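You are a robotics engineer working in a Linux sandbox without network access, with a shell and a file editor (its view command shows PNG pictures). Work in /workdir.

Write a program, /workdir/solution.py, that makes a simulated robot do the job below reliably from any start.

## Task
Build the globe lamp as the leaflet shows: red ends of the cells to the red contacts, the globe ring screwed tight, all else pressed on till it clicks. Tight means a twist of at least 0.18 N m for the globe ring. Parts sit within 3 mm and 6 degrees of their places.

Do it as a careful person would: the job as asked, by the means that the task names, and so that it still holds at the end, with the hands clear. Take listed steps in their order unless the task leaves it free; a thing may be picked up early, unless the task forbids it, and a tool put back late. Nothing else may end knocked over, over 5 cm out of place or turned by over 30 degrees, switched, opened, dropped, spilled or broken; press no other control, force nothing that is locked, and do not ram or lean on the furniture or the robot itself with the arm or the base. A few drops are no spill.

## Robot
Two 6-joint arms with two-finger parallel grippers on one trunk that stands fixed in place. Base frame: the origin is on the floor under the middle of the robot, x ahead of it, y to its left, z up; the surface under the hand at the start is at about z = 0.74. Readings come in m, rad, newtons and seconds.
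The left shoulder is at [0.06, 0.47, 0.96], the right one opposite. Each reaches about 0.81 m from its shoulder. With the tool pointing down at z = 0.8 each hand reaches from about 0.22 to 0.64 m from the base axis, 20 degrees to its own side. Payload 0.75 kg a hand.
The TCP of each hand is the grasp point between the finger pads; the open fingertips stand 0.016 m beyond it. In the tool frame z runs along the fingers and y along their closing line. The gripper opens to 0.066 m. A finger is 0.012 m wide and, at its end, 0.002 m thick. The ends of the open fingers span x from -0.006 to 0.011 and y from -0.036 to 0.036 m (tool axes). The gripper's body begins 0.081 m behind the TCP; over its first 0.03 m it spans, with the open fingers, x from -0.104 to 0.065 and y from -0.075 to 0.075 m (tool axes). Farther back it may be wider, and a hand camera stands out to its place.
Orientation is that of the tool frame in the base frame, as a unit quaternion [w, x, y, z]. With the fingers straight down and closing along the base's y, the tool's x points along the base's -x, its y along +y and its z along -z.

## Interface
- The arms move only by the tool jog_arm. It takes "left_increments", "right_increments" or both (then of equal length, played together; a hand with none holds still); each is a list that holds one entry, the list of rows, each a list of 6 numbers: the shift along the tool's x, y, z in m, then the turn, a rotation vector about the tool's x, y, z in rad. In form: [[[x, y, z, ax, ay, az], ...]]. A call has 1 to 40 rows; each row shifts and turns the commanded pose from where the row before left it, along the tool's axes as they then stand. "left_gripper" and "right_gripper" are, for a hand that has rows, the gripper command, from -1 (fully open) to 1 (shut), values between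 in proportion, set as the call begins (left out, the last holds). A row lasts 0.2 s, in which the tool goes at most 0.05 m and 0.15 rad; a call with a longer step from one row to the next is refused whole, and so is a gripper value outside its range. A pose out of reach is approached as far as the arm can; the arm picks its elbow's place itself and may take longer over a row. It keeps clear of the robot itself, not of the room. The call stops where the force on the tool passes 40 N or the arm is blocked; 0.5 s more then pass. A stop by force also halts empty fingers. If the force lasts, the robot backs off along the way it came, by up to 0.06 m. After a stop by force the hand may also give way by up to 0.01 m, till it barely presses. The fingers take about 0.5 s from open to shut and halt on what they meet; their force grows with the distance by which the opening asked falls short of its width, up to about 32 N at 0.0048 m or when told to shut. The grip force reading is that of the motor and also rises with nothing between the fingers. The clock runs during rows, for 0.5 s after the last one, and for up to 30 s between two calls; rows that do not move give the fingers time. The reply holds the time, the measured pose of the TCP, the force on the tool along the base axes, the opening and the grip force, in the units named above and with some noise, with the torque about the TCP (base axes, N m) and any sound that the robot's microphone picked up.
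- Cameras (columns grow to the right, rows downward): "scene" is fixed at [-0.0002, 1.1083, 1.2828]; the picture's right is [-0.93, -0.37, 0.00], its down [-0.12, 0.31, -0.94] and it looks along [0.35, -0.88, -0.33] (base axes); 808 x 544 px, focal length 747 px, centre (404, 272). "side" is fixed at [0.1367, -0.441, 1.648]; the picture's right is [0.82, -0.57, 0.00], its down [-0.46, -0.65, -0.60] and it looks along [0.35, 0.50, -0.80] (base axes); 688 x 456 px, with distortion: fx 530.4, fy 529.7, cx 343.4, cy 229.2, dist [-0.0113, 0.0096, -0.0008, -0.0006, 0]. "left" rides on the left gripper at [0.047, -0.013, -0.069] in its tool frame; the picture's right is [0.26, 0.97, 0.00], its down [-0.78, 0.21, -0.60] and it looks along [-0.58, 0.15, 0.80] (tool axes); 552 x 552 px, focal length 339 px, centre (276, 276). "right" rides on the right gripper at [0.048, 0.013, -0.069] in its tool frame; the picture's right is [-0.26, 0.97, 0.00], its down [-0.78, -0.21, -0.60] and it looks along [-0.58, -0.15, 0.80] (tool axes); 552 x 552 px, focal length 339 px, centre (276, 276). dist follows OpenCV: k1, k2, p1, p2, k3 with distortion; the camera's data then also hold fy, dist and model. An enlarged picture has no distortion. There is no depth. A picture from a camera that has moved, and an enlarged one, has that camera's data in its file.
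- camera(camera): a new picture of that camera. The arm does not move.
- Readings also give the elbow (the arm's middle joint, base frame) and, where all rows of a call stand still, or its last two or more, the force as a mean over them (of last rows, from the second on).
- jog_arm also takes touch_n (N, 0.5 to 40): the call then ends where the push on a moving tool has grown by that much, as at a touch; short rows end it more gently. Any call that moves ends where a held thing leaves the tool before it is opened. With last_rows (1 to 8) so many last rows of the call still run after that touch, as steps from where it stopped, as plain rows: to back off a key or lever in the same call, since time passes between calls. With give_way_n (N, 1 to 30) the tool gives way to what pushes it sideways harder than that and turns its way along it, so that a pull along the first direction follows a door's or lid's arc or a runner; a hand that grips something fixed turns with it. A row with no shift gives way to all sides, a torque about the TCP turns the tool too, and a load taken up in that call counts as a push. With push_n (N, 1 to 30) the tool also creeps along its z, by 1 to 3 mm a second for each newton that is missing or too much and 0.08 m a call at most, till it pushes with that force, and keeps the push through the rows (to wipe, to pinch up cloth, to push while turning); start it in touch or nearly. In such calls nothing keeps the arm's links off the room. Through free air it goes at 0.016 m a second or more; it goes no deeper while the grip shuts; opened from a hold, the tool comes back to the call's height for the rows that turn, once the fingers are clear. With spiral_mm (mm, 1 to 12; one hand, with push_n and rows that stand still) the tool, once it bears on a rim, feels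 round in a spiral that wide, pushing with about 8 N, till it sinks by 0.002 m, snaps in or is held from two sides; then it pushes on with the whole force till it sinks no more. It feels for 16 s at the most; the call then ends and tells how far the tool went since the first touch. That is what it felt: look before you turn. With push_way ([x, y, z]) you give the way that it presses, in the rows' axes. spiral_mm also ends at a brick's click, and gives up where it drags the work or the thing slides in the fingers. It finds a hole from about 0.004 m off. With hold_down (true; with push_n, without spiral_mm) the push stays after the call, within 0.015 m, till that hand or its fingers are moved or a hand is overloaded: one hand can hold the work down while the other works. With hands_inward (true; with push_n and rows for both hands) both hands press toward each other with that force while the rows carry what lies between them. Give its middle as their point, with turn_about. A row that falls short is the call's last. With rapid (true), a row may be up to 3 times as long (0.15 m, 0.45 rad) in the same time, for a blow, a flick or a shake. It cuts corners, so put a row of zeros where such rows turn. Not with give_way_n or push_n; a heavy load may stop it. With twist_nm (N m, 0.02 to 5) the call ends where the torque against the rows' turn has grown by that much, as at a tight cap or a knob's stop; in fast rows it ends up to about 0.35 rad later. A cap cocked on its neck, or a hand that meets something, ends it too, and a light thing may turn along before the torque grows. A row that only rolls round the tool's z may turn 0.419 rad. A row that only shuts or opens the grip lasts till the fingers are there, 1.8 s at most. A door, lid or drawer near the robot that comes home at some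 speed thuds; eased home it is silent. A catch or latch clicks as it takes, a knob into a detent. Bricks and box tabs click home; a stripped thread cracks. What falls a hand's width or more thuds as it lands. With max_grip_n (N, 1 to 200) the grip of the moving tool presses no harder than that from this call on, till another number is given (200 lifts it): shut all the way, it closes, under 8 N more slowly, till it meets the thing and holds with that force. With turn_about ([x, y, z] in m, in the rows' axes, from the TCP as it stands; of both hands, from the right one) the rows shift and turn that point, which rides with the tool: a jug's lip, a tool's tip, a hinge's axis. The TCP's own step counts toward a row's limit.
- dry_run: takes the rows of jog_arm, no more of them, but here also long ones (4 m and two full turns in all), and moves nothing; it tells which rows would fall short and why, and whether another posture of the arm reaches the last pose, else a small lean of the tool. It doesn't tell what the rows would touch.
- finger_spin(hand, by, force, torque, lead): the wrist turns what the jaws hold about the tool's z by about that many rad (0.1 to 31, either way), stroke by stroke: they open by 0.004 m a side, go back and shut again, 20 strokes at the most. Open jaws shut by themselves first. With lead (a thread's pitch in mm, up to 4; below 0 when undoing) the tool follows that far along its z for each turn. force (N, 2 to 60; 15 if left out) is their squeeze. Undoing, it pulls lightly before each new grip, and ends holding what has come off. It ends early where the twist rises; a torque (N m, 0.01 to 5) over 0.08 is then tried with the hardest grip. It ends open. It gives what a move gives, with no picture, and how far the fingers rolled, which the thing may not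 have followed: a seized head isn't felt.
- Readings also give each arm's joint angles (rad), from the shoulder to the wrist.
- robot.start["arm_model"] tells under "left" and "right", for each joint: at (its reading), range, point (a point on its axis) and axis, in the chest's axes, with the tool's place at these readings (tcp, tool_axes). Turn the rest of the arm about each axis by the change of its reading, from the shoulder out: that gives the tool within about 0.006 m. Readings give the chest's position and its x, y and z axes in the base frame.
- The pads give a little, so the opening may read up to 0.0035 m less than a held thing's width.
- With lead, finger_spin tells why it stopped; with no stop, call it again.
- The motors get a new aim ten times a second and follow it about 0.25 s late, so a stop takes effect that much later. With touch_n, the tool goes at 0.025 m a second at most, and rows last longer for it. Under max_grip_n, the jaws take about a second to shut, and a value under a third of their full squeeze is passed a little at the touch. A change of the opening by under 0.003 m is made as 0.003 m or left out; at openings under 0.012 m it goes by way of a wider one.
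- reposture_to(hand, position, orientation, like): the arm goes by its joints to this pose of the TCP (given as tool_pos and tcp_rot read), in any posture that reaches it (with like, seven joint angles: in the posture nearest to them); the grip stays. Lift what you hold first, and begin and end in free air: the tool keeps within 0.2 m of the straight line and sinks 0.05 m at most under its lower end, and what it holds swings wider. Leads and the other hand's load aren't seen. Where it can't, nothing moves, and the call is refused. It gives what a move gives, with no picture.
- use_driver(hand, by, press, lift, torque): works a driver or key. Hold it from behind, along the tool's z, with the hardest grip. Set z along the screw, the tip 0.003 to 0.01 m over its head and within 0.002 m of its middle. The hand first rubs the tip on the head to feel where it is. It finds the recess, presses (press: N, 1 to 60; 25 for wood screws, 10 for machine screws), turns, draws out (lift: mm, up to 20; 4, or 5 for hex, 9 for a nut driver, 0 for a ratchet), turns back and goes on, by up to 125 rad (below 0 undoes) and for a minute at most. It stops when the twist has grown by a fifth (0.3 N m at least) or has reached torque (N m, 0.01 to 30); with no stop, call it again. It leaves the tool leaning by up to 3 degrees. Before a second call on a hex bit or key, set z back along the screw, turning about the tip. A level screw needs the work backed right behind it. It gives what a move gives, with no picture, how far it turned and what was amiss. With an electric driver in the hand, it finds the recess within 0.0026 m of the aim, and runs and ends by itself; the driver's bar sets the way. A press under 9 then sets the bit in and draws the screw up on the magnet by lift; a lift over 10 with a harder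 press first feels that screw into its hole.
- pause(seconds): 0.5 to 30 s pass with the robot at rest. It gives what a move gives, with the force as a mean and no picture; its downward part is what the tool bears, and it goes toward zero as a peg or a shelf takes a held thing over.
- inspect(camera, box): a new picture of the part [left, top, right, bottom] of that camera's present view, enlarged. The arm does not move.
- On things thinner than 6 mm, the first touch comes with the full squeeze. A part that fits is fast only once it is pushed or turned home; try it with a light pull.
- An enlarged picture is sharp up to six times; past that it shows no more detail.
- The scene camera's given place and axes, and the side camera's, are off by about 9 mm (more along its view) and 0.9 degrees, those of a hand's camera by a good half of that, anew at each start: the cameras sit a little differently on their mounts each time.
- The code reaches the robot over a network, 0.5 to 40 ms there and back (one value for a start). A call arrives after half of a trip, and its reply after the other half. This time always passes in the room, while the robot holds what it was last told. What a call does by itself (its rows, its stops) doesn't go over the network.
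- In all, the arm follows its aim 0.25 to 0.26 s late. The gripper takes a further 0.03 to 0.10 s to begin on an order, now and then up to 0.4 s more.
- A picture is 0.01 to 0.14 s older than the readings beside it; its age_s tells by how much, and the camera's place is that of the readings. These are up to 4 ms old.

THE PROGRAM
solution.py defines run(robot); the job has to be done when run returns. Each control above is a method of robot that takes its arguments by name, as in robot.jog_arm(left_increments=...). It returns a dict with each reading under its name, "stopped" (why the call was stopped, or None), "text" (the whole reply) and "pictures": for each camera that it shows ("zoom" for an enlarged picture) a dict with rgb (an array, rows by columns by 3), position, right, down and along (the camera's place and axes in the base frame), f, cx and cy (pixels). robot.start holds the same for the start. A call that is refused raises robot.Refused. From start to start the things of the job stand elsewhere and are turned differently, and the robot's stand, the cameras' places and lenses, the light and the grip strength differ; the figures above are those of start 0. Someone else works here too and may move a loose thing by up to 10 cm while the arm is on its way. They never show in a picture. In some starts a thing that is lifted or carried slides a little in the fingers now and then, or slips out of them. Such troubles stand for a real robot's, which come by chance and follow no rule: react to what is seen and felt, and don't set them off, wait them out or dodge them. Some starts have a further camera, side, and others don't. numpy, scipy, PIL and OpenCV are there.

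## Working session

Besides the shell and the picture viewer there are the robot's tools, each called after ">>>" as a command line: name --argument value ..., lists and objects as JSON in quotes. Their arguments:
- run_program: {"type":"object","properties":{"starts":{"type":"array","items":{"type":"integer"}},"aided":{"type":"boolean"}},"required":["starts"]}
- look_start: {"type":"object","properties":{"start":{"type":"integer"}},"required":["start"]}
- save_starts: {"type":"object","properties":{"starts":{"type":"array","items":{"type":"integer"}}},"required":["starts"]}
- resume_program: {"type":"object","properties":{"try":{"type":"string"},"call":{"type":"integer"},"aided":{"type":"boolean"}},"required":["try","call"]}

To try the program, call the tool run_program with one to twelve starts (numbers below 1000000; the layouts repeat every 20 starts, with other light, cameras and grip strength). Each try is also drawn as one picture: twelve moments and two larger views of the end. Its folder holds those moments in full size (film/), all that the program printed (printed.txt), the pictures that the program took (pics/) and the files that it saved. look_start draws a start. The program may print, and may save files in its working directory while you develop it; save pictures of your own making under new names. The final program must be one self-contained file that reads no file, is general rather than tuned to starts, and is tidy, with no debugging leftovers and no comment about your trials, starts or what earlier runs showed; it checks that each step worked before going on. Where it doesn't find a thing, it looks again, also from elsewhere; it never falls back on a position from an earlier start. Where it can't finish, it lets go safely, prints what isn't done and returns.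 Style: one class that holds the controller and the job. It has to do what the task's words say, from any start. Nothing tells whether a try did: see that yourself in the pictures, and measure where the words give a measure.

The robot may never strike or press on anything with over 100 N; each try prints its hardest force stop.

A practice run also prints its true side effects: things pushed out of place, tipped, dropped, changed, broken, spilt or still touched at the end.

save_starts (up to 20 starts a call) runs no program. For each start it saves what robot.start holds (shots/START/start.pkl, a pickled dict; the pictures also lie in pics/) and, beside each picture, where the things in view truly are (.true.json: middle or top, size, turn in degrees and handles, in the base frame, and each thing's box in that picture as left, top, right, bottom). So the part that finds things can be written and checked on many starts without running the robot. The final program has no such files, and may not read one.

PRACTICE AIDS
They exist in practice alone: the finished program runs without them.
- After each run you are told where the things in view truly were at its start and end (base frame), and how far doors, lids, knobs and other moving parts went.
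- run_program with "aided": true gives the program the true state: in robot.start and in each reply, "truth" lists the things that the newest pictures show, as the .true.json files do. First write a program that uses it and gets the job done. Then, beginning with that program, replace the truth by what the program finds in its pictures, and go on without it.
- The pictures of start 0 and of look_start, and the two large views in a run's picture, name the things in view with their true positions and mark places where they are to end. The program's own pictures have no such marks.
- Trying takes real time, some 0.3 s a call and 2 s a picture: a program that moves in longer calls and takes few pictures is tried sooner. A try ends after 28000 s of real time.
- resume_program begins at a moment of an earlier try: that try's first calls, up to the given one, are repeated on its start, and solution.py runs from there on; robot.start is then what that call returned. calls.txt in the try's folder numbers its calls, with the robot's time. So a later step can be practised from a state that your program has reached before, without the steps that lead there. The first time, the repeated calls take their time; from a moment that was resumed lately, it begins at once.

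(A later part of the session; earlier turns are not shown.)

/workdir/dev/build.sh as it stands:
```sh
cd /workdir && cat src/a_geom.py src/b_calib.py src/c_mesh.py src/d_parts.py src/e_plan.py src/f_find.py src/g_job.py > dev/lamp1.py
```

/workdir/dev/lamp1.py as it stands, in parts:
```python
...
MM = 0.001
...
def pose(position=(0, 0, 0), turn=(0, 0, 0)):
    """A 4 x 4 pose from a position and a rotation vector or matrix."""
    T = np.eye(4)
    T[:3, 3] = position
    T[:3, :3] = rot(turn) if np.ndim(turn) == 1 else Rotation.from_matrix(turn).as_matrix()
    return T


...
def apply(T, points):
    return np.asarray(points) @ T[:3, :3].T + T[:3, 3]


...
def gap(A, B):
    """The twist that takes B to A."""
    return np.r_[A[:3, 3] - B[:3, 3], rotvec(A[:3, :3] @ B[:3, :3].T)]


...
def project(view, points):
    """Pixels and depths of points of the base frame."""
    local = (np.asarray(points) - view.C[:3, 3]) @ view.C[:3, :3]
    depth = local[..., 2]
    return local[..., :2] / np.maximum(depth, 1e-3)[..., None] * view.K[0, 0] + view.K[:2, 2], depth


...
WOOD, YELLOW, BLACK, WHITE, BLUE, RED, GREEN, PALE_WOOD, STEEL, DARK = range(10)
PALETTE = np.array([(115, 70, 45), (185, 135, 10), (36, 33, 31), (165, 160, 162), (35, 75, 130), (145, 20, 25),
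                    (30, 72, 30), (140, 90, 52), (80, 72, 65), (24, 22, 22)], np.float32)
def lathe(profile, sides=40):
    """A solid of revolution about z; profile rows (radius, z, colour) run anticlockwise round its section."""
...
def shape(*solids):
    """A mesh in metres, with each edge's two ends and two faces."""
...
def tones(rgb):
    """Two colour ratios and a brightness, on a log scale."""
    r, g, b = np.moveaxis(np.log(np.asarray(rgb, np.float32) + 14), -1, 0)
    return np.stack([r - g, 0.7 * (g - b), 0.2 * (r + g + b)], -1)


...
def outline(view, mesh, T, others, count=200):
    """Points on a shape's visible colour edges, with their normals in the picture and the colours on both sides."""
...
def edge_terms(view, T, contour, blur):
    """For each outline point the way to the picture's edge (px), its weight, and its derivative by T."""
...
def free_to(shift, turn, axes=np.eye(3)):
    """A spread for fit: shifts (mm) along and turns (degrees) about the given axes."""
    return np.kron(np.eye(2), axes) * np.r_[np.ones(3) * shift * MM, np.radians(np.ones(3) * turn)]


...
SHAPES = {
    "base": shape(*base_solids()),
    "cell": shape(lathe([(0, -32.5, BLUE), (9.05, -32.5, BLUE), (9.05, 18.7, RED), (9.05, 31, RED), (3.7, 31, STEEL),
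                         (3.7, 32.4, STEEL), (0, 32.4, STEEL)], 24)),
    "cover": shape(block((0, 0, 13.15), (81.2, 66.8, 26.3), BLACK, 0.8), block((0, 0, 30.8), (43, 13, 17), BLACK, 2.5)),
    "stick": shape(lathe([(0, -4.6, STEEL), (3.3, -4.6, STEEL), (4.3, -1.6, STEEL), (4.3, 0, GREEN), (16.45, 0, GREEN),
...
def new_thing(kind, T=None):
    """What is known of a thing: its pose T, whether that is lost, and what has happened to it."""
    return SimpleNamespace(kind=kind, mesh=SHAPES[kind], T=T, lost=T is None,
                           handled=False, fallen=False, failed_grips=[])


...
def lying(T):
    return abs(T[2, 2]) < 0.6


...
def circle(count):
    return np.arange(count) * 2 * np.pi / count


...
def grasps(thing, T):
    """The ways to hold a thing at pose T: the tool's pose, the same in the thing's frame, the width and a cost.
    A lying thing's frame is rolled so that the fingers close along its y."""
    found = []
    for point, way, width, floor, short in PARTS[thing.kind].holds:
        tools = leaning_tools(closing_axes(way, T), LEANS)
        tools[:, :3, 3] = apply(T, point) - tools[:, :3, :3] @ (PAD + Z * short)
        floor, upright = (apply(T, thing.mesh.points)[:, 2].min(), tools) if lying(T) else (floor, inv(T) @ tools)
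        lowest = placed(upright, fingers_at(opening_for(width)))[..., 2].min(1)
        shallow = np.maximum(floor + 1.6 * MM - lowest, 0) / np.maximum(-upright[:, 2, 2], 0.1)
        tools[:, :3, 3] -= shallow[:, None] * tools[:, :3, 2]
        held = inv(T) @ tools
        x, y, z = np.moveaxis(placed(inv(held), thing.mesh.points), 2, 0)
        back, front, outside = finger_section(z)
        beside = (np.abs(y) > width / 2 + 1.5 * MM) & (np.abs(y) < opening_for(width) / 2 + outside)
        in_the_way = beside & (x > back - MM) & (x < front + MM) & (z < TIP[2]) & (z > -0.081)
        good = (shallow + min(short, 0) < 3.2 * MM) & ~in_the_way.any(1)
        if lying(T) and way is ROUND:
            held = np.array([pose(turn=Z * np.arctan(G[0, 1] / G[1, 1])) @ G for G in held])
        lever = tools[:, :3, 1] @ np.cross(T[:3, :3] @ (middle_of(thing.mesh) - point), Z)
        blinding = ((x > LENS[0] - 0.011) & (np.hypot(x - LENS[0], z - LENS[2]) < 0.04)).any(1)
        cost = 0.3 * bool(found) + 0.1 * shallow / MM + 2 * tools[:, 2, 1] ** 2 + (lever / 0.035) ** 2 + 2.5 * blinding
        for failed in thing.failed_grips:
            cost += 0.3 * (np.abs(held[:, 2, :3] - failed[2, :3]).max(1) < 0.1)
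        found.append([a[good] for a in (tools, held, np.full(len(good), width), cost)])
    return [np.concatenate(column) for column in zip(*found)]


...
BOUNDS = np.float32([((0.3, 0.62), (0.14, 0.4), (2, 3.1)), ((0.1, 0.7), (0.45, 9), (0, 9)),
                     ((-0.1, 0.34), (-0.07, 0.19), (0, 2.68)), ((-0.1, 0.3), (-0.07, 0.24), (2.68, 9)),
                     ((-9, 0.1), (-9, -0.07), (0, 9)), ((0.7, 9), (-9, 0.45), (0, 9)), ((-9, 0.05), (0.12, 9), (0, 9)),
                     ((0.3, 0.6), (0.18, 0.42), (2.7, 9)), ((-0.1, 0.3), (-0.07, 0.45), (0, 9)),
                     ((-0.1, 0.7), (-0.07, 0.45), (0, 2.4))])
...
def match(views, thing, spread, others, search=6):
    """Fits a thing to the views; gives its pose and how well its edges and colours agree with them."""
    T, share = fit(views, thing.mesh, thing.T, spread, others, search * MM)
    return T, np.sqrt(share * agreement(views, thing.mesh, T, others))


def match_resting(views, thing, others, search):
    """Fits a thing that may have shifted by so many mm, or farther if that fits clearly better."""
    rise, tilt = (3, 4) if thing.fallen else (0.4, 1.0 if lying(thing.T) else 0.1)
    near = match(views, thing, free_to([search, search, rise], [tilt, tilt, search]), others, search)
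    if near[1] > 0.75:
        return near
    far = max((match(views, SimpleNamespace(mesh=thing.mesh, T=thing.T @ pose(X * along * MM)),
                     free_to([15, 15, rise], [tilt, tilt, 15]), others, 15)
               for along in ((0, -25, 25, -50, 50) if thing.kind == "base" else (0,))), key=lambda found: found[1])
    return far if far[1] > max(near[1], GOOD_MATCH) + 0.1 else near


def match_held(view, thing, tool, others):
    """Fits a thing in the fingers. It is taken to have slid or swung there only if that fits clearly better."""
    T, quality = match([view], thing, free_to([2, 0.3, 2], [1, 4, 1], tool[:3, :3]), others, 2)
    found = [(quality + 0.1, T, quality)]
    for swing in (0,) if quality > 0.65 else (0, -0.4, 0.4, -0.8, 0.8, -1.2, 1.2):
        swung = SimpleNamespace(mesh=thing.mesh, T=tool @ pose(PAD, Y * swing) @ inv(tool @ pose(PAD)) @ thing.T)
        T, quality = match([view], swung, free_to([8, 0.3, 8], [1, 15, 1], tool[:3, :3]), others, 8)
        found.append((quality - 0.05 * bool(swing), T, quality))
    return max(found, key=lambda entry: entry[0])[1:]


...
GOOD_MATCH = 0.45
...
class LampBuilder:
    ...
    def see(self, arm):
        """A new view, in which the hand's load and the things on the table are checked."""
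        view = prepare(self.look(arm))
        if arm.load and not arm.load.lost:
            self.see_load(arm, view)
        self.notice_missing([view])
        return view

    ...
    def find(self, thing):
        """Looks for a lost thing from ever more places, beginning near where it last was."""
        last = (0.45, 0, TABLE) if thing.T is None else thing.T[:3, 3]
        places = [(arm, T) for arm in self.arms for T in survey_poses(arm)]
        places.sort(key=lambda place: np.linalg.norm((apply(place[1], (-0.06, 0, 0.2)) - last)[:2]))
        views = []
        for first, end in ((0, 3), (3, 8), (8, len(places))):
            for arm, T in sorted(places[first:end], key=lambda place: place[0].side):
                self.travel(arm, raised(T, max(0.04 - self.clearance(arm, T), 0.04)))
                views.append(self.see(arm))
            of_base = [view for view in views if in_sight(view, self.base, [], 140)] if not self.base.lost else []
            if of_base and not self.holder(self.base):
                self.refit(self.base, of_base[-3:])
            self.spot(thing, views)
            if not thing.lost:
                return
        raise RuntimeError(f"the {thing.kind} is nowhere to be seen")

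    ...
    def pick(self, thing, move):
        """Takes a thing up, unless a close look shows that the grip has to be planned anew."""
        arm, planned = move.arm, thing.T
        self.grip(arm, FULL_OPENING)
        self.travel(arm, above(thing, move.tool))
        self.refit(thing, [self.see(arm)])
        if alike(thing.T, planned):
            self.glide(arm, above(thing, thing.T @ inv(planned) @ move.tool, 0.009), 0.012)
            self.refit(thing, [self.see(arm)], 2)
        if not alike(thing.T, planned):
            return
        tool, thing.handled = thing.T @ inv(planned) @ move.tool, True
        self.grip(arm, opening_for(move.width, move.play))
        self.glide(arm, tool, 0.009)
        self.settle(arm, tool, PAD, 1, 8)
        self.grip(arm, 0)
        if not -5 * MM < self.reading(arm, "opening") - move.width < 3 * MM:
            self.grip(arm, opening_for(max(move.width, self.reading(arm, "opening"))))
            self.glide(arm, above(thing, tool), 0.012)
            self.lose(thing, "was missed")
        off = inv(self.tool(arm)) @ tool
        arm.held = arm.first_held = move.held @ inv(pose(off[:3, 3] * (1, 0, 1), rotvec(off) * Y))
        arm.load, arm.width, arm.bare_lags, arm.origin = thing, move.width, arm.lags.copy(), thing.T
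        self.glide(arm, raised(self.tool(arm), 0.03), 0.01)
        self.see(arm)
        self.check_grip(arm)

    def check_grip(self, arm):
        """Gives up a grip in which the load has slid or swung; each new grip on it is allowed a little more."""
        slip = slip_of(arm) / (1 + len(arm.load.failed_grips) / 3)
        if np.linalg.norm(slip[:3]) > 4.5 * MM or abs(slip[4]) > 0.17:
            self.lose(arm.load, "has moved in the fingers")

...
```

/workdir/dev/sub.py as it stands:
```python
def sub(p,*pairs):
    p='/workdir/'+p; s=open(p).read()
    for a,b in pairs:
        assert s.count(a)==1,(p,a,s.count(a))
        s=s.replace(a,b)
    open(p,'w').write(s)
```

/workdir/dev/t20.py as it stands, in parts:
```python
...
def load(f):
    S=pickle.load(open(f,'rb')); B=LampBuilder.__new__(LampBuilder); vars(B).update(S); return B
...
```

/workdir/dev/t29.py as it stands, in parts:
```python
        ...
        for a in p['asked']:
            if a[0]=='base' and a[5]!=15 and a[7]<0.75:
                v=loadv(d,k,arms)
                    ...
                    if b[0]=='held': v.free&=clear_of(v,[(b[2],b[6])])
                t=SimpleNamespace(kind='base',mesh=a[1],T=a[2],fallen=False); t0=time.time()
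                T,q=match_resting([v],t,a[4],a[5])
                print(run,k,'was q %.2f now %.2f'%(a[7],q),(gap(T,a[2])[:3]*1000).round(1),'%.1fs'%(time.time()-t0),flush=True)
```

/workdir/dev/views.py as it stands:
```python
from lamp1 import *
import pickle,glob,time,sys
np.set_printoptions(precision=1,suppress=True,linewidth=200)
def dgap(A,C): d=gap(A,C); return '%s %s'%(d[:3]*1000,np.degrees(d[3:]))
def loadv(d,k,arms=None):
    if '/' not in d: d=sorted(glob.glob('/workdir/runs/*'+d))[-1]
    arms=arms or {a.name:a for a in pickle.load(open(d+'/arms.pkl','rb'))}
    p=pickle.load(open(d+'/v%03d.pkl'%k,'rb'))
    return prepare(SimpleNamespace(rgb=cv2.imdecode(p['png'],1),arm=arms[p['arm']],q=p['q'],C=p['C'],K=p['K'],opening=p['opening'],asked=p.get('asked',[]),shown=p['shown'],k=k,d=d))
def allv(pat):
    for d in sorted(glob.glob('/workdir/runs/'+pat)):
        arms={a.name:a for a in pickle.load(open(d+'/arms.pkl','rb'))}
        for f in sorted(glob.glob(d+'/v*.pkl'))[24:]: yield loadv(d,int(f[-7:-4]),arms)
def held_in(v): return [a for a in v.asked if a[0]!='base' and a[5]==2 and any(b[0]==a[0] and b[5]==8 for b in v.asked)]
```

```bash
cd /workdir/dev; python3 - <<'E'
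from sub import sub
sub('src/f_find.py',('''    rise, tilt = (3, 4) if thing.fallen else (0.4, 1.0 if lying(thing.T) else 0.1)
    near = match(views, thing, free_to([search, search, rise], [tilt, tilt, search]), others, search)
    if near[1] > 0.75:
        return near
    far = max((match(views, SimpleNamespace(mesh=thing.mesh, T=thing.T @ pose(X * along * MM)),
                     free_to([15, 15, rise], [tilt, tilt, 15]), others, 15)
               for along in ((0, -25, 25, -50, 50) if thing.kind == "base" else (0,))), key=lambda found: found[1])
    return far if far[1] > max(near[1], GOOD_MATCH) + 0.1 else near
''','''    def within(reach, guess=thing):
        return match(views, guess, free_to([reach, reach, rise], [tilt, tilt, reach]), others, reach)

    rise, tilt = (3, 4) if thing.fallen else (0.4, 1.0 if lying(thing.T) else 0.1)
    T, quality = within(search)
    found = [(max(quality, GOOD_MATCH - 0.05) + 0.05, T, quality)]
    if quality < 0.75:
        T, quality = within(1.5)
        found.append((quality, T, quality))
        for along in (0, -25, 25, -50, 50) if thing.kind == "base" else (0,):
            T, quality = within(15, SimpleNamespace(mesh=thing.mesh, T=thing.T @ pose(X * along * MM)))
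            found.append((quality - 0.1, T, quality))
    return likeliest(found)
'''),('''def match_resting(''','''def likeliest(found):
    """The pose and quality of the best among entries (score, pose, quality)."""
    return max(found, key=lambda entry: entry[0])[1:]


def match_resting('''))
p='/workdir/src/f_find.py'; s=open(p).read()
i=s.index('def match_resting(')
s=s[:i]+s[i:].replace('return max(found, key=lambda entry: entry[0])[1:]','return likeliest(found)')
open(p,'w').write(s)
sub('src/d_parts.py',('failed_grips=[])','failed_approaches=[], failed_grips=[])'))
sub('src/e_plan.py',('''        for failed in thing.failed_grips:
''','''        for failed in thing.failed_approaches:
            cost += 0.3 * (tools[:, :3, 0] @ failed[:3, 0] > 0.75)
        for failed in thing.failed_grips:
'''))
sub('src/g_job.py',('''        arm, planned = move.arm, thing.T
''','''        arm, planned = move.arm, thing.T
        thing.failed_approaches.append(move.tool)
'''),('''        self.see(arm)
        self.check_grip(arm)

''','''        self.see(arm)
        self.check_grip(arm)
        thing.failed_approaches.clear()

'''))
E
sh build.sh; python3 unused.py; awk 'length>120' lamp1.py
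sed -e "s/a\[0\]=='base' and a\[5\]!=15 and a\[7\]<0.75/a[0]!='held' and a[5] in (2,6,8) and a[7]<0.62 and (a[0]=='base' or a[2][2,3]<0.76)/; s/kind='base'/kind=a[0]/; s/print(run,k,/print(run,k,a[0],(gap(a[6],a[2])[:3]*1000).round(1),/" t29.py > t34.py; python3 t34.py 039_start83 037_start90 $(cd ../runs; ls -d 03[1-4]_start* 04*) | cut -c1-120
```

```text
unused def run
unused def __init__
039_start83 48 cell [-0.  -0.4 -1.3] was q 0.39 now 0.53 [ 0.  -0.3 -0.5] 0.4s
039_start83 52 cell [-0.1 -0.5 -2.2] was q 0.46 now 0.57 [-0.  -0.3 -0.7] 0.4s
039_start83 53 cell [ 0.5 -0.3  1.1] was q 0.51 now 0.49 [ 0.2 -0.3  0.2] 0.5s
039_start83 58 base [-0.7 -2.5 -0.8] was q 0.50 now 0.80 [-0.7 26.2 -0.5] 2.0s
039_start83 59 base [ 0.   0.  -0.8] was q 0.44 now 0.72 [-0.3 28.8  0.2] 2.0s
039_start83 60 base [-0.2 -0.2 -1. ] was q 0.47 now 0.79 [-0.3 28.6 -0.4] 2.0s
039_start83 62 cell [-0.1  0.1  0. ] was q 0.00 now 0.00 [0.  0.4 0. ] 0.3s
039_start83 69 base [-0.1  0.2 -0.1] was q 0.20 now 0.20 [-0.1  0.2 -0.1] 2.7s
039_start83 110 base [-8.8 -1.5 -0.1] was q 0.16 now 0.12 [-8.5 -5.1 -0.1] 1.8s
037_start90 66 base [-1.1 -1.8  0. ] was q 0.59 now 0.89 [ -2.1 -17.3   0. ] 6.3s
037_start90 92 ring [-0.   0.1  0.1] was q 0.56 now 0.54 [-0.   0.1  0.2] 0.6s
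037_start90 106 hat [-6.3 -7.2 -0. ] was q 0.04 now 0.96 [  6.8 -55.8  -0.4] 0.8s
031_start34 92 base [ 1.8 -1.5  0.4] was q 0.58 now 0.64 [ 0.1 -0.5  0. ] 17.4s
031_start43 68 ring [-0.1  0.  -0.1] was q 0.59 now 0.57 [-0.1  0.1 -0.1] 0.7s
031_start43 69 ring [-0.2  0.5 -0.4] was q 0.60 now 0.58 [-0.2  0.5 -0.4] 0.7s
031_start44 88 base [-3.6  0.1 -0.1] was q 0.60 now 0.71 [ 3.9  0.2 -0.2] 24.8s
031_start45 56 globe [ 2.1 -2.9 -0. ] was q 0.00 now 0.00 [ 1.2 -2.3 -0. ] 0.9s
031_start45 75 ring [  0.4  -5.2 -11.6] was q 0.50 now 0.81 [0.  0.  0.1] 0.3s
031_start45 76 ring [3.8 2.2 0.1] was q 0.61 now 0.60 [3.8 2.2 0.2] 0.7s
031_start45 102 base [-1.3 -3.  -0.2] was q 0.55 now 0.68 [-1.4 -0.1 -0.2] 11.6s
031_start46 64 ring [ 0.1 -0.  -0.1] was q 0.61 now 0.61 [ 0.1 -0.  -0.1] 0.7s
031_start47 25 base [-10.9   1.6  -0. ] was q 0.09 now 0.09 [-10.8   1.6  -0. ] 2.0s
031_start47 47 cover [-0.2 -0.   0.1] was q 0.62 now 0.60 [-0.1 -0.   0.1] 0.5s
032_start33 89 base [ 0.8  5.8 -0.4] was q 0.50 now 0.66 [ 0.8  0.3 -0.5] 20.5s
032_start33 90 base [-0.6  0.1 -0.4] was q 0.52 now 0.68 [-0.6 -5.8 -0.5] 19.7s
033_start47 65 ring [-0.3  0.3  0.1] was q 0.60 now 0.59 [-0.3  0.3  0.1] 0.8s
033_start49 63 ring [-0.1  0.  -0.4] was q 0.56 now 0.56 [-0.1  0.  -0.5] 0.7s
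033_start49 64 ring [0.2 0.2 0. ] was q 0.58 now 0.57 [0.2 0.2 0. ] 0.7s
033_start53 25 base [-9.8  2.6 -0.6] was q 0.29 now 0.85 [-15.6 -50.8  -0.6] 2.0s
033_start53 74 ring [ 0.2 -0.3 -0.4] was q 0.58 now 0.57 [ 0.1 -0.3 -0.2] 0.7s
033_start53 75 ring [-0.2  0.4 -0.1] was q 0.57 now 0.57 [-0.2  0.5 -0.1] 0.6s
033_start58 77 base [-0.   0.4 -0.3] was q 0.61 now 0.57 [-0.   0.4 -0.3] 17.9s
034_start57 53 base [-0.  -1.8  0.4] was q 0.57 now 0.59 [-0.  -1.8  0.3] 8.1s
034_start57 56 globe [-0.1  0.4 -0. ] was q 0.00 now 0.00 [-0.1  1.  -0. ] 0.8s
034_start61 53 base [ 0.  -1.1  0.3] was q 0.62 now 0.63 [ 0.  -1.1  0.3] 7.6s
034_start61 60 base [-0.2  0.  -0.2] was q 0.62 now 0.61 [-0.2 -0.  -0.2] 8.1s
034_start61 63 ring [ 0.3  0.1 -0.3] was q 0.61 now 0.60 [ 0.3  0.1 -0.3] 0.8s
034_start61 64 ring [-0.2 -0.  -0.3] was q 0.62 now 0.62 [-0.2 -0.  -0.3] 0.9s
034_start61 70 base [ 0.  -0.4 -0. ] was q 0.60 now 0.58 [ 0.  -0.4 -0. ] 10.1s
034_start61 72 base [ 2.4  4.7 -0.2] was q 0.62 now 0.51 [ 1.6  3.3 -0.1] 9.4s
034_start61 75 base [ 2.9 -4.1  0.1] was q 0.45 now 0.42 [ 2.9 -4.2  0.1] 8.6s
034_start61 76 base [-3.5  1.9 -0.2] was q 0.59 now 0.56 [-6.  -2.4 -0.2] 9.7s
034_start61 79 base [-3.5 -6.2 -0.2] was q 0.59 now 0.43 [-3.  -7.   0.3] 9.2s
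034_start62 25 base [ 3.9 -0.7 -0. ] was q 0.07 now 0.09 [ 4.  -0.5 -0. ] 2.2s
034_start62 75 ring [  0.5  -5.  -12.4] was q 0.57 now 0.79 [-0.   0.6  0.3] 0.3s
034_start68 28 base [1.  0.1 2.2] was q 0.16 now 0.15 [3.  1.8 0.1] 2.5s
034_start68 48 cover [ 1.5 -1.3  0. ] was q 0.45 now 0.42 [ 1.5 -1.3 -0. ] 0.4s
034_start68 96 base [-0.2  0.2 -0.3] was q 0.57 now 0.58 [-0.2  0.2 -0.2] 6.7s
034_start68 100 ring [-0.2  0.  -0.3] was q 0.61 now 0.60 [-0.2  0.  -0.2] 0.7s
034_start70 61 globe [-5.2 -1.7 -0. ] was q 0.00 now 0.00 [-5.2 -1.7 -0. ] 0.7s
034_start78 25 base [-6.2 -5.5 -0.2] was q 0.21 now 0.91 [ 28.3 -75.2  -0.7] 2.1s
034_start78 33 base [ 4.5 -7.  -0.2] was q 0.54 now 0.55 [ 4.5 -7.1 -0.2] 1.9s
034_start78 34 cell [ 0.2 -0.4  0. ] was q 0.00 now 0.00 [ 0.6 -4.2  0. ] 0.4s
034_start78 38 cell [-0.   0.4  0. ] was q 0.00 now 0.00 [0.1 0.3 0. ] 0.6s
040_start92 56 globe [ 1.7  2.2 -0. ] was q 0.08 now 0.09 [ 1.8  2.  -0. ] 0.7s
040_start93 25 base [ 3.4 -7.9 -0. ] was q 0.11 now 0.91 [50.6 32.  -0.5] 2.2s
040_start94 63 ring [ 2.1  5.9 -0.1] was q 0.31 now 0.46 [ 0.5 -0.5  0.4] 0.6s
040_start97 25 base [-1.5 -6.8 -0. ] was q 0.19 now 0.18 [-0.5 -5.  -0.1] 2.1s
040_start97 57 base [-0.4 -1.4  0.6] was q 0.56 now 0.56 [-0.4 -1.4  0.6] 5.0s
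041_start101 61 base [-0.6  0.2 -0.2] was q 0.55 now 0.56 [-0.6  0.2 -0.2] 3.2s
041_start101 70 ring [0.4 0.3 0. ] was q 0.62 now 0.62 [0.4 0.3 0.1] 0.7s
041_start102 71 ring [ 0.3 -0.4  0.3] was q 0.62 now 0.60 [ 0.3 -0.4  0.3] 0.7s
041_start102 72 ring [-0.4 -0.1  0.4] was q 0.58 now 0.58 [-0.4 -0.1  0.4] 0.7s
041_start102 75 ring [ 3.  -0.9  0.5] was q 0.57 now 0.56 [ 3.  -0.9  0.5] 0.7s
041_start103 68 ring [ 3.9  5.5 -0.1] was q 0.25 now 0.55 [0.2 0.1 0.2] 0.7s
041_start103 72 ring [ 3.   5.8 -0.1] was q 0.25 now 0.52 [-0.  -0.2  0.2] 0.8s
041_start103 76 ring [ 3.   5.8 -0.1] was q 0.24 now 0.52 [-0.  -0.2  0.2] 0.8s
041_start103 80 ring [ 2.9  6.1 -0.1] was q 0.23 now 0.54 [ 0.  -0.2  0. ] 0.7s
041_start103 84 ring [2.4 6.4 0. ] was q 0.24 now 0.52 [0.1 0.  0.2] 0.7s
041_start103 88 ring [ 2.5  6.6 -0.2] was q 0.22 now 0.51 [ 0.   0.  -0.1] 0.6s
041_start103 92 ring [ 0.1 -0.2  0.1] was q 0.53 now 0.51 [ 0.1 -0.1  0.1] 0.7s
041_start103 93 ring [ 0.1 -0.   0. ] was q 0.52 now 0.52 [ 0.1 -0.   0. ] 0.6s
041_start98 85 hat [-2.6  1.8  0. ] was q 0.03 now 0.02 [-3.7  2.1 -0. ] 0.7s
```

```bash
cd /workdir/dev; cat > t35.py <<'E'
from views import *
ims=[]
for r,k,kind in (('040_start94',63,'ring'),('041_start103',93,'ring'),('041_start102',72,'ring'),('033_start49',63,'ring'),('034_start68',48,'cover'),('031_start47',47,'cover')):
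    v=loadv(r,k); a=[a for a in v.asked if a[0]==kind][0]
    t=SimpleNamespace(mesh=SHAPES[kind],T=a[2],kind=kind,fallen=False)
    T,q=match_resting([v],t,a[4],a[5]); c=outline(v,t.mesh,T,a[4]); way,w,J=edge_terms(v,T,c,0.9)
    print(r,k,'q %.2f share %.2f'%(q,(w>0.5).mean()),(gap(T,a[2])[:3]*1000).round(1))
    sp=project(v,apply(T,c[0]))[0]; m=sp.mean(0); h=np.abs(sp-m).max()+15; s=260/h
    im=cv2.warpAffine(v.rgb,np.array([[s,0,260-s*m[0]],[0,s,260-s*m[1]]]),(520,520)); im=(255*(im/255)**0.7).astype(np.uint8)
    for p,ww in zip(sp,w): cv2.circle(im,tuple(((p-m)*s+260).round().astype(int).tolist()),1,(0,255,0) if ww>0.5 else (255,0,255),-1)
    ims.append(im)
cv2.imwrite('a.jpg',np.vstack([np.hstack(ims[:3]),np.hstack(ims[3:])])[:,:,::-1])
E
python3 t35.py
```

```text
040_start94 63 q 0.46 share 0.24 [ 0.5 -0.5  0.4]
041_start103 93 q 0.52 share 0.34 [ 0.1 -0.   0. ]
041_start102 72 q 0.58 share 0.38 [-0.4 -0.1  0.4]
033_start49 63 q 0.56 share 0.36 [-0.1  0.  -0.5]
034_start68 48 q 0.42 share 0.20 [ 1.5 -1.3 -0. ]
031_start47 47 q 0.60 share 0.42 [-0.1 -0.   0.1]
```

View /workdir/dev/a.jpg

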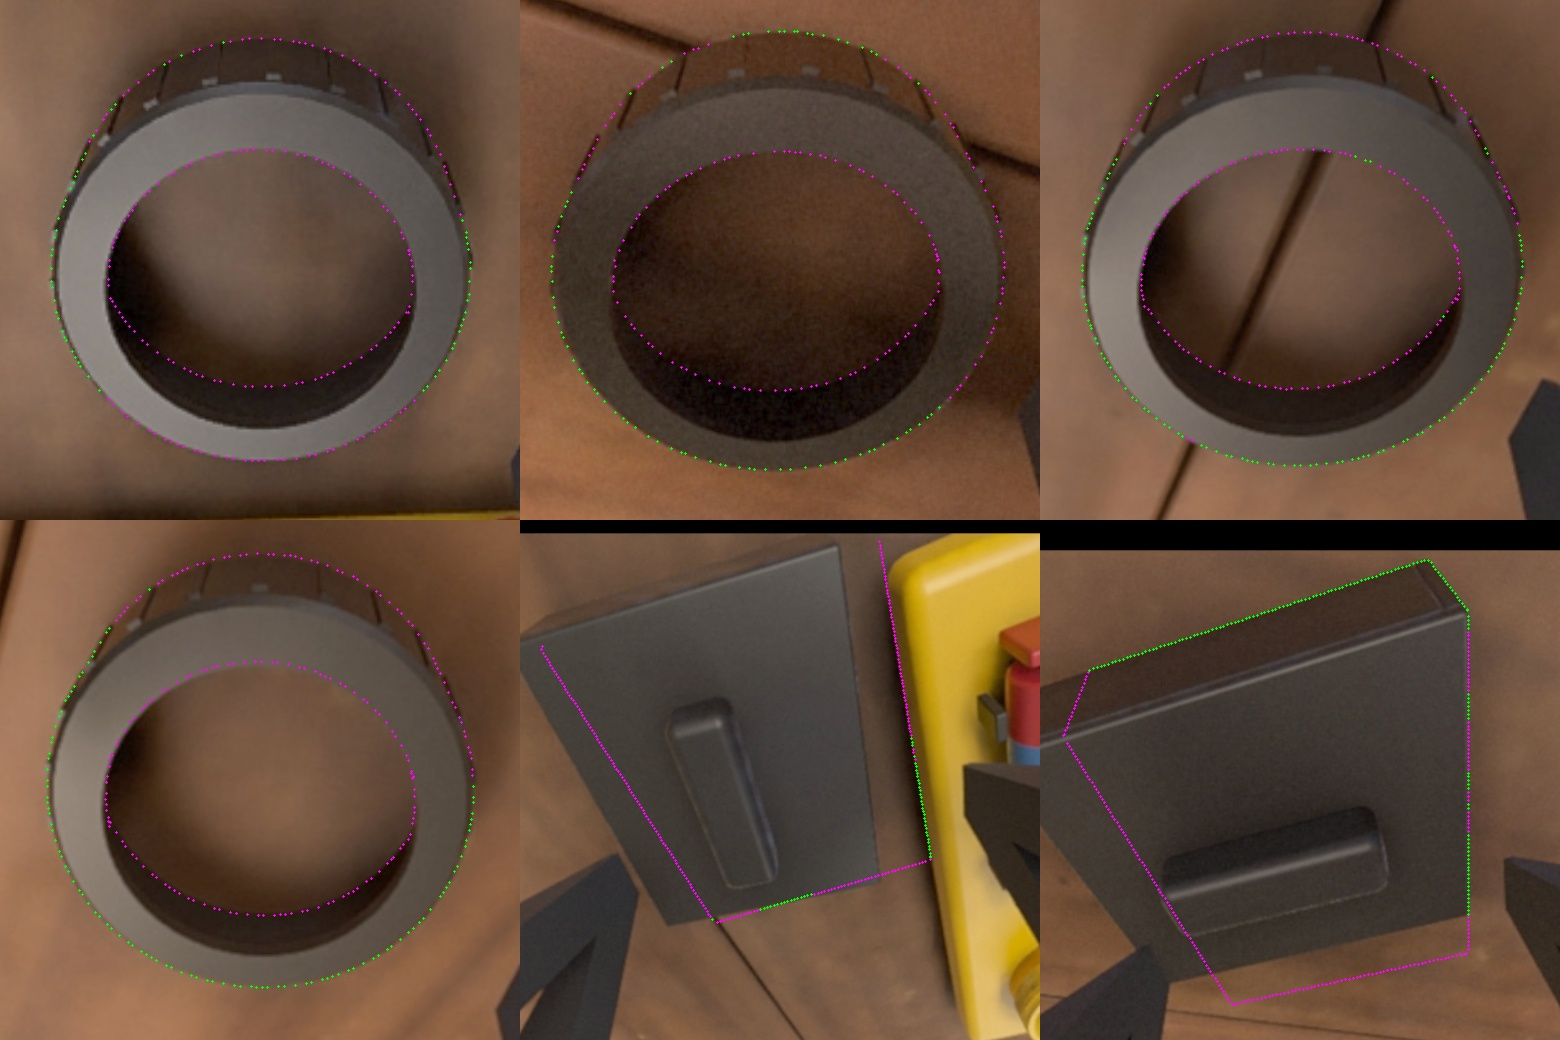

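```bash
cd /workdir/dev; cat > t36.py <<'E'
from views import *
import lamp1 as L, collections
from multiprocessing import Pool
def setup(pal):
    L.PALETTE=np.vstack([PALETTE,np.float32([pal])]); L.TONES=tones(L.PALETTE); L.BOUNDS=np.concatenate([BOUNDS,BOUNDS[[BLACK]]])
    return shape(lathe([(26.2,0,BLACK),(29.2,0,BLACK),(29.2,16.5,BLACK),(28.2,17.5,10),(21.6,17.5,BLACK),(21.6,14.5,BLACK),(26.2,14.5,BLACK)]))
PALS=[(36,33,31),(55,50,46),(70,63,57)]
def one(d):
    out=[]
    try: arms={a.name:a for a in pickle.load(open(d+'/arms.pkl','rb'))}
    except Exception: return out
    for f in sorted(glob.glob(d+'/v*.pkl')):
        p=pickle.load(open(f,'rb')); k=int(f[-7:-4])
        a=[a for a in p['asked'] if 'ring' in a[:2] if isinstance(a[0],str)]
        if not a: continue
        v=loadv(d,k,arms); row=[]
        for pal in PALS:
            mesh=setup(pal)
            if a[0][0]=='held': mode='held'; b=a[0]; T,q=match_held(v,SimpleNamespace(mesh=mesh,T=b[3]),b[4],b[5])
            elif a[0][2][2,3]<0.75: mode='table'; b=a[0]; T,q=match_resting([v],SimpleNamespace(mesh=mesh,T=b[2],kind='ring',fallen=False),b[4],b[5])
            else: mode='neck'; b=a[0]; T,q=match([v],SimpleNamespace(mesh=mesh,T=b[2]),b[3],b[4],b[5])
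            row.append((q,*T[:3,3]*1000))
        out.append((mode,d[-12:],k,np.array(row)))
    return out
res=sum(Pool(4).map(one,sorted(glob.glob('/workdir/runs/03[57]*')+glob.glob('/workdir/runs/04*'))),[])
for mode in ('table','held','neck'):
    R=np.array([r[3] for r in res if r[0]==mode])
    for i,pal in enumerate(PALS):
        d=R[:,i,1:]-R[:,0,1:]
        print(mode,len(R),pal,'q',np.percentile(R[:,i,0],[0,3,10,50]).round(2).tolist(),'dxy',np.percentile(np.hypot(d[:,0],d[:,1]),[50,90,100]).round(2).tolist(),'dz',np.percentile(d[:,2],[0,10,50,90,100]).round(2).tolist())
E
nproc; time python3 t36.py
```

```text
2
table 85 (36, 33, 31) q [0.36, 0.57, 0.59, 0.69] dxy [0.0, 0.0, 0.0] dz [0.0, 0.0, 0.0, 0.0, 0.0]
table 85 (55, 50, 46) q [0.62, 0.63, 0.65, 0.72] dxy [0.1, 0.57, 6.66] dz [-0.16, -0.08, 0.07, 0.28, 1.13]
table 85 (70, 63, 57) q [0.61, 0.62, 0.65, 0.71] dxy [0.08, 0.17, 6.65] dz [-0.2, -0.08, 0.06, 0.14, 1.06]
held 120 (36, 33, 31) q [0.68, 0.77, 0.79, 0.86] dxy [0.0, 0.0, 0.0] dz [0.0, 0.0, 0.0, 0.0, 0.0]
held 120 (55, 50, 46) q [0.64, 0.66, 0.68, 0.77] dxy [0.08, 0.27, 0.68] dz [-1.79, -0.51, 0.1, 0.21, 0.35]
held 120 (70, 63, 57) q [0.62, 0.64, 0.67, 0.76] dxy [0.07, 0.2, 0.64] dz [-1.8, -0.47, 0.13, 0.22, 0.74]
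neck 216 (36, 33, 31) q [0.71, 0.73, 0.75, 0.8] dxy [0.0, 0.0, 0.0] dz [0.0, 0.0, 0.0, 0.0, 0.0]
neck 216 (55, 50, 46) q [0.6, 0.64, 0.68, 0.78] dxy [0.09, 0.15, 0.33] dz [-1.3, -0.69, -0.33, -0.15, -0.03]
neck 216 (70, 63, 57) q [0.6, 0.63, 0.66, 0.76] dxy [0.08, 0.14, 0.27] dz [-1.06, -0.58, -0.28, -0.12, 0.0]
real	9m12.293s
user	17m59.820s
sys	0m1.930s
```

>>> run_program --starts '[104,105,106,107,108,109]'

```text
start 104: the program ran to its end; ended at 831 s after 439 calls; force stops 0; side effects: none; picture: runs/042_start104/film.png
truly, at the start (base frame, m): lamp base middle [0.511, -0.004, 0.761], turned -77.0 degrees; lamp globe middle [0.387, 0.229, 0.78], turned -110.0 degrees; lamp cell middle [0.544, -0.19, 0.757], turned -54.0 degrees; lamp cell middle [0.579, -0.165, 0.757], turned -54.0 degrees; cell cover middle [0.407, -0.062, 0.759], turned 7.0 degrees; light stick middle [0.617, 0.05, 0.753], turned -147.0 degrees; globe ring middle [0.614, 0.348, 0.749], turned 46.0 degrees; lamp hat middle [0.54, 0.246, 0.756], turned -136.0 degrees; wooden ring middle [0.436, 0.168, 0.745], turned -76.0 degrees; lamp leaflet middle [0.799, 0.032, 0.873], turned -78.0 degrees; cell rest middle [0.56, -0.179, 0.746], turned -54.0 degrees
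truly, at the end (base frame, m): lamp base middle [0.289, -0.016, 0.761], turned -89.0 degrees; lamp globe middle [0.289, 0.034, 0.817], turned -127.0 degrees; lamp cell middle [0.308, -0.054, 0.776], turned -89.0 degrees; lamp cell middle [0.274, -0.055, 0.776], turned -89.0 degrees; cell cover middle [0.291, -0.054, 0.784], turned 91.0 degrees; light stick middle [0.289, 0.034, 0.79], turned 53.0 degrees; globe ring middle [0.289, 0.034, 0.779], turned -21.0 degrees; lamp hat middle [0.289, 0.034, 0.865], turned -88.0 degrees
The lamp is built.
calls 439 pics 88 real 1292 cpu 181 rss 462

start 105: the program ran to its end; ended at 992 s after 556 calls; force stops 0; side effects: none; picture: runs/042_start105/film.png
truly, at the start (base frame, m): lamp base middle [0.543, -0.01, 0.761], turned 44.0 degrees; lamp globe middle [0.3, 0.079, 0.78], turned 46.0 degrees; lamp cell middle [0.439, -0.186, 0.757], turned -99.0 degrees; lamp cell middle [0.482, -0.193, 0.757], turned -99.0 degrees; cell cover middle [0.367, -0.022, 0.759], turned -64.0 degrees; light stick middle [0.56, 0.17, 0.753], turned -77.0 degrees; globe ring middle [0.527, 0.284, 0.749], turned 88.0 degrees; lamp hat middle [0.412, 0.274, 0.756], turned 114.0 degrees; wooden ring middle [0.423, 0.166, 0.745], turned -86.0 degrees; cell rest middle [0.459, -0.189, 0.746], turned -99.0 degrees
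truly, at the end (base frame, m): lamp base middle [0.304, -0.231, 0.761], turned -90.0 degrees; lamp globe middle [0.304, -0.181, 0.817], turned 16.0 degrees; lamp cell middle [0.322, -0.269, 0.777], turned -90.0 degrees; lamp cell middle [0.288, -0.269, 0.776], turned -90.0 degrees; cell cover middle [0.305, -0.269, 0.784], turned -90.0 degrees; light stick middle [0.304, -0.181, 0.791], turned 65.0 degrees; globe ring middle [0.305, -0.181, 0.779], turned 121.0 degrees; lamp hat middle [0.304, -0.181, 0.865], turned 90.0 degrees; wooden ring middle [0.423, 0.166, 0.745], turned -86.0 degrees; cell rest middle [0.458, -0.189, 0.746], turned -99.0 degrees
Trouble: the cover has moved in the fingers
Trouble: the cover has moved in the fingers
Trouble: the ring is not where it was
The lamp is built.
calls 556 pics 112 real 1591 cpu 188 rss 462

start 106: the program ran to its end; ended at 949 s after 506 calls; force stops 0; side effects: none; picture: runs/042_start106/film.png
truly, at the start (base frame, m): lamp base middle [0.454, 0.006, 0.761], turned -119.0 degrees; lamp globe middle [0.708, 0.207, 0.78], turned -108.0 degrees; lamp cell middle [0.438, -0.155, 0.757], turned -109.0 degrees; lamp cell middle [0.48, -0.17, 0.757], turned -109.0 degrees; cell cover middle [0.588, -0.328, 0.759], turned 62.0 degrees; light stick middle [0.588, 0.024, 0.753], turned 78.0 degrees; globe ring middle [0.506, 0.303, 0.749], turned 106.0 degrees; lamp hat middle [0.596, 0.28, 0.756], turned -47.0 degrees; wooden ring middle [0.493, 0.174, 0.745], turned -91.0 degrees; cell rest middle [0.457, -0.162, 0.746], turned -109.0 degrees
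truly, at the end (base frame, m): lamp base middle [0.31, 0.01, 0.761], turned -84.0 degrees; lamp globe middle [0.306, 0.06, 0.817], turned -171.0 degrees; lamp cell middle [0.331, -0.026, 0.777], turned -84.0 degrees; lamp cell middle [0.297, -0.03, 0.776], turned -84.0 degrees; cell cover middle [0.314, -0.028, 0.784], turned 96.0 degrees; light stick middle [0.305, 0.06, 0.79], turned 70.0 degrees; globe ring middle [0.305, 0.06, 0.779], turned 45.0 degrees; lamp hat middle [0.306, 0.06, 0.865], turned -84.0 degrees
Trouble: the base is not where it was
Trouble: the globe is not in its seat
The lamp is built.
calls 506 pics 97 real 1547 cpu 219 rss 462

start 107: the program ran to its end; ended at 955 s after 545 calls; force stops 0; side effects: none; picture: runs/042_start107/film.png
truly, at the start (base frame, m): lamp base middle [0.505, 0.023, 0.761], turned -95.0 degrees; lamp globe middle [0.333, 0.336, 0.78], turned 120.0 degrees; lamp cell middle [0.385, -0.163, 0.757], turned -105.0 degrees; lamp cell middle [0.428, -0.174, 0.757], turned -105.0 degrees; cell cover middle [0.525, -0.156, 0.759], turned -62.0 degrees; light stick middle [0.38, 0.039, 0.753], turned -8.0 degrees; globe ring middle [0.626, 0.106, 0.749], turned -16.0 degrees; lamp hat middle [0.326, 0.21, 0.756], turned 19.0 degrees; cell rest middle [0.405, -0.168, 0.746], turned -105.0 degrees; wooden ring middle [0.477, 0.191, 0.745], turned -95.0 degrees
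truly, at the end (base frame, m): lamp base middle [0.282, -0.014, 0.761], turned -85.0 degrees; lamp globe middle [0.277, 0.036, 0.817], turned 96.0 degrees; lamp cell middle [0.269, -0.053, 0.777], turned -85.0 degrees; lamp cell middle [0.303, -0.05, 0.777], turned -84.0 degrees; cell cover middle [0.286, -0.052, 0.784], turned -84.0 degrees; light stick middle [0.278, 0.036, 0.79], turned -56.0 degrees; globe ring middle [0.278, 0.036, 0.779], turned -89.0 degrees; lamp hat middle [0.277, 0.036, 0.865], turned -85.0 degrees; cell rest middle [0.405, -0.168, 0.746], turned -105.0 degrees
Trouble: the ring has moved in the fingers
The lamp is built.
calls 545 pics 100 real 1551 cpu 192 rss 462

start 108: the program ran to its end; ended at 864 s after 466 calls; force stops 0; side effects: none; picture: runs/042_start108/film.png
truly, at the start (base frame, m): lamp base middle [0.445, 0.046, 0.761], turned -169.0 degrees; lamp globe middle [0.617, -0.082, 0.78], turned -134.0 degrees; lamp cell middle [0.426, -0.215, 0.757], turned -60.0 degrees; lamp cell middle [0.464, -0.193, 0.757], turned -60.0 degrees; cell cover middle [0.62, -0.235, 0.759], turned 47.0 degrees; light stick middle [0.556, 0.157, 0.753], turned 169.0 degrees; globe ring middle [0.395, 0.277, 0.749], turned -151.0 degrees; lamp hat middle [0.548, 0.325, 0.756], turned -158.0 degrees; cell rest middle [0.444, -0.205, 0.746], turned -60.0 degrees; wooden ring middle [0.441, 0.161, 0.745], turned -87.0 degrees
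truly, at the end (base frame, m): lamp base middle [0.334, 0.005, 0.761], turned -85.0 degrees; lamp globe middle [0.331, 0.055, 0.817], turned -98.0 degrees; lamp cell middle [0.321, -0.034, 0.776], turned -85.0 degrees; lamp cell middle [0.355, -0.031, 0.777], turned -86.0 degrees; cell cover middle [0.338, -0.033, 0.784], turned 94.0 degrees; light stick middle [0.331, 0.056, 0.791], turned 34.0 degrees; globe ring middle [0.331, 0.055, 0.779], turned 173.0 degrees; lamp hat middle [0.331, 0.055, 0.865], turned 96.0 degrees; cell rest middle [0.442, -0.206, 0.746], turned -60.0 degrees
Trouble: the globe was missed
The lamp is built.
calls 466 pics 88 real 1314 cpu 184 rss 462

start 109: the program ran to its end; ended at 860 s after 455 calls; force stops 0; side effects: none; picture: runs/042_start109/film.png
truly, at the start (base frame, m): lamp base middle [0.505, 0.105, 0.761], turned 146.0 degrees; lamp globe middle [0.52, 0.286, 0.78], turned -87.0 degrees; lamp cell middle [0.494, -0.114, 0.757], turned -64.0 degrees; lamp cell middle [0.534, -0.095, 0.757], turned -64.0 degrees; cell cover middle [0.645, -0.144, 0.759], turned -71.0 degrees; light stick middle [0.603, 0.43, 0.753], turned -169.0 degrees; globe ring middle [0.325, 0.366, 0.749], turned 125.0 degrees; lamp hat middle [0.657, 0.127, 0.756], turned 62.0 degrees; wooden ring middle [0.454, 0.261, 0.745], turned -83.0 degrees; cell rest middle [0.512, -0.105, 0.746], turned -64.0 degrees; lamp leaflet middle [0.801, 0.197, 0.873], turned -83.0 degrees
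truly, at the end (base frame, m): lamp base middle [0.337, 0.008, 0.761], turned -91.0 degrees; lamp globe middle [0.339, 0.058, 0.817], turned -109.0 degrees; lamp cell middle [0.354, -0.03, 0.777], turned -91.0 degrees; lamp cell middle [0.32, -0.03, 0.777], turned -90.0 degrees; cell cover middle [0.337, -0.03, 0.784], turned -90.0 degrees; light stick middle [0.339, 0.059, 0.792], turned 36.0 degrees; globe ring middle [0.338, 0.058, 0.779], turned 91.0 degrees; lamp hat middle [0.339, 0.058, 0.865], turned 90.0 degrees; wooden ring middle [0.454, 0.261, 0.745], turned -83.0 degrees
The lamp is built.
calls 455 pics 88 real 1395 cpu 191 rss 462
```

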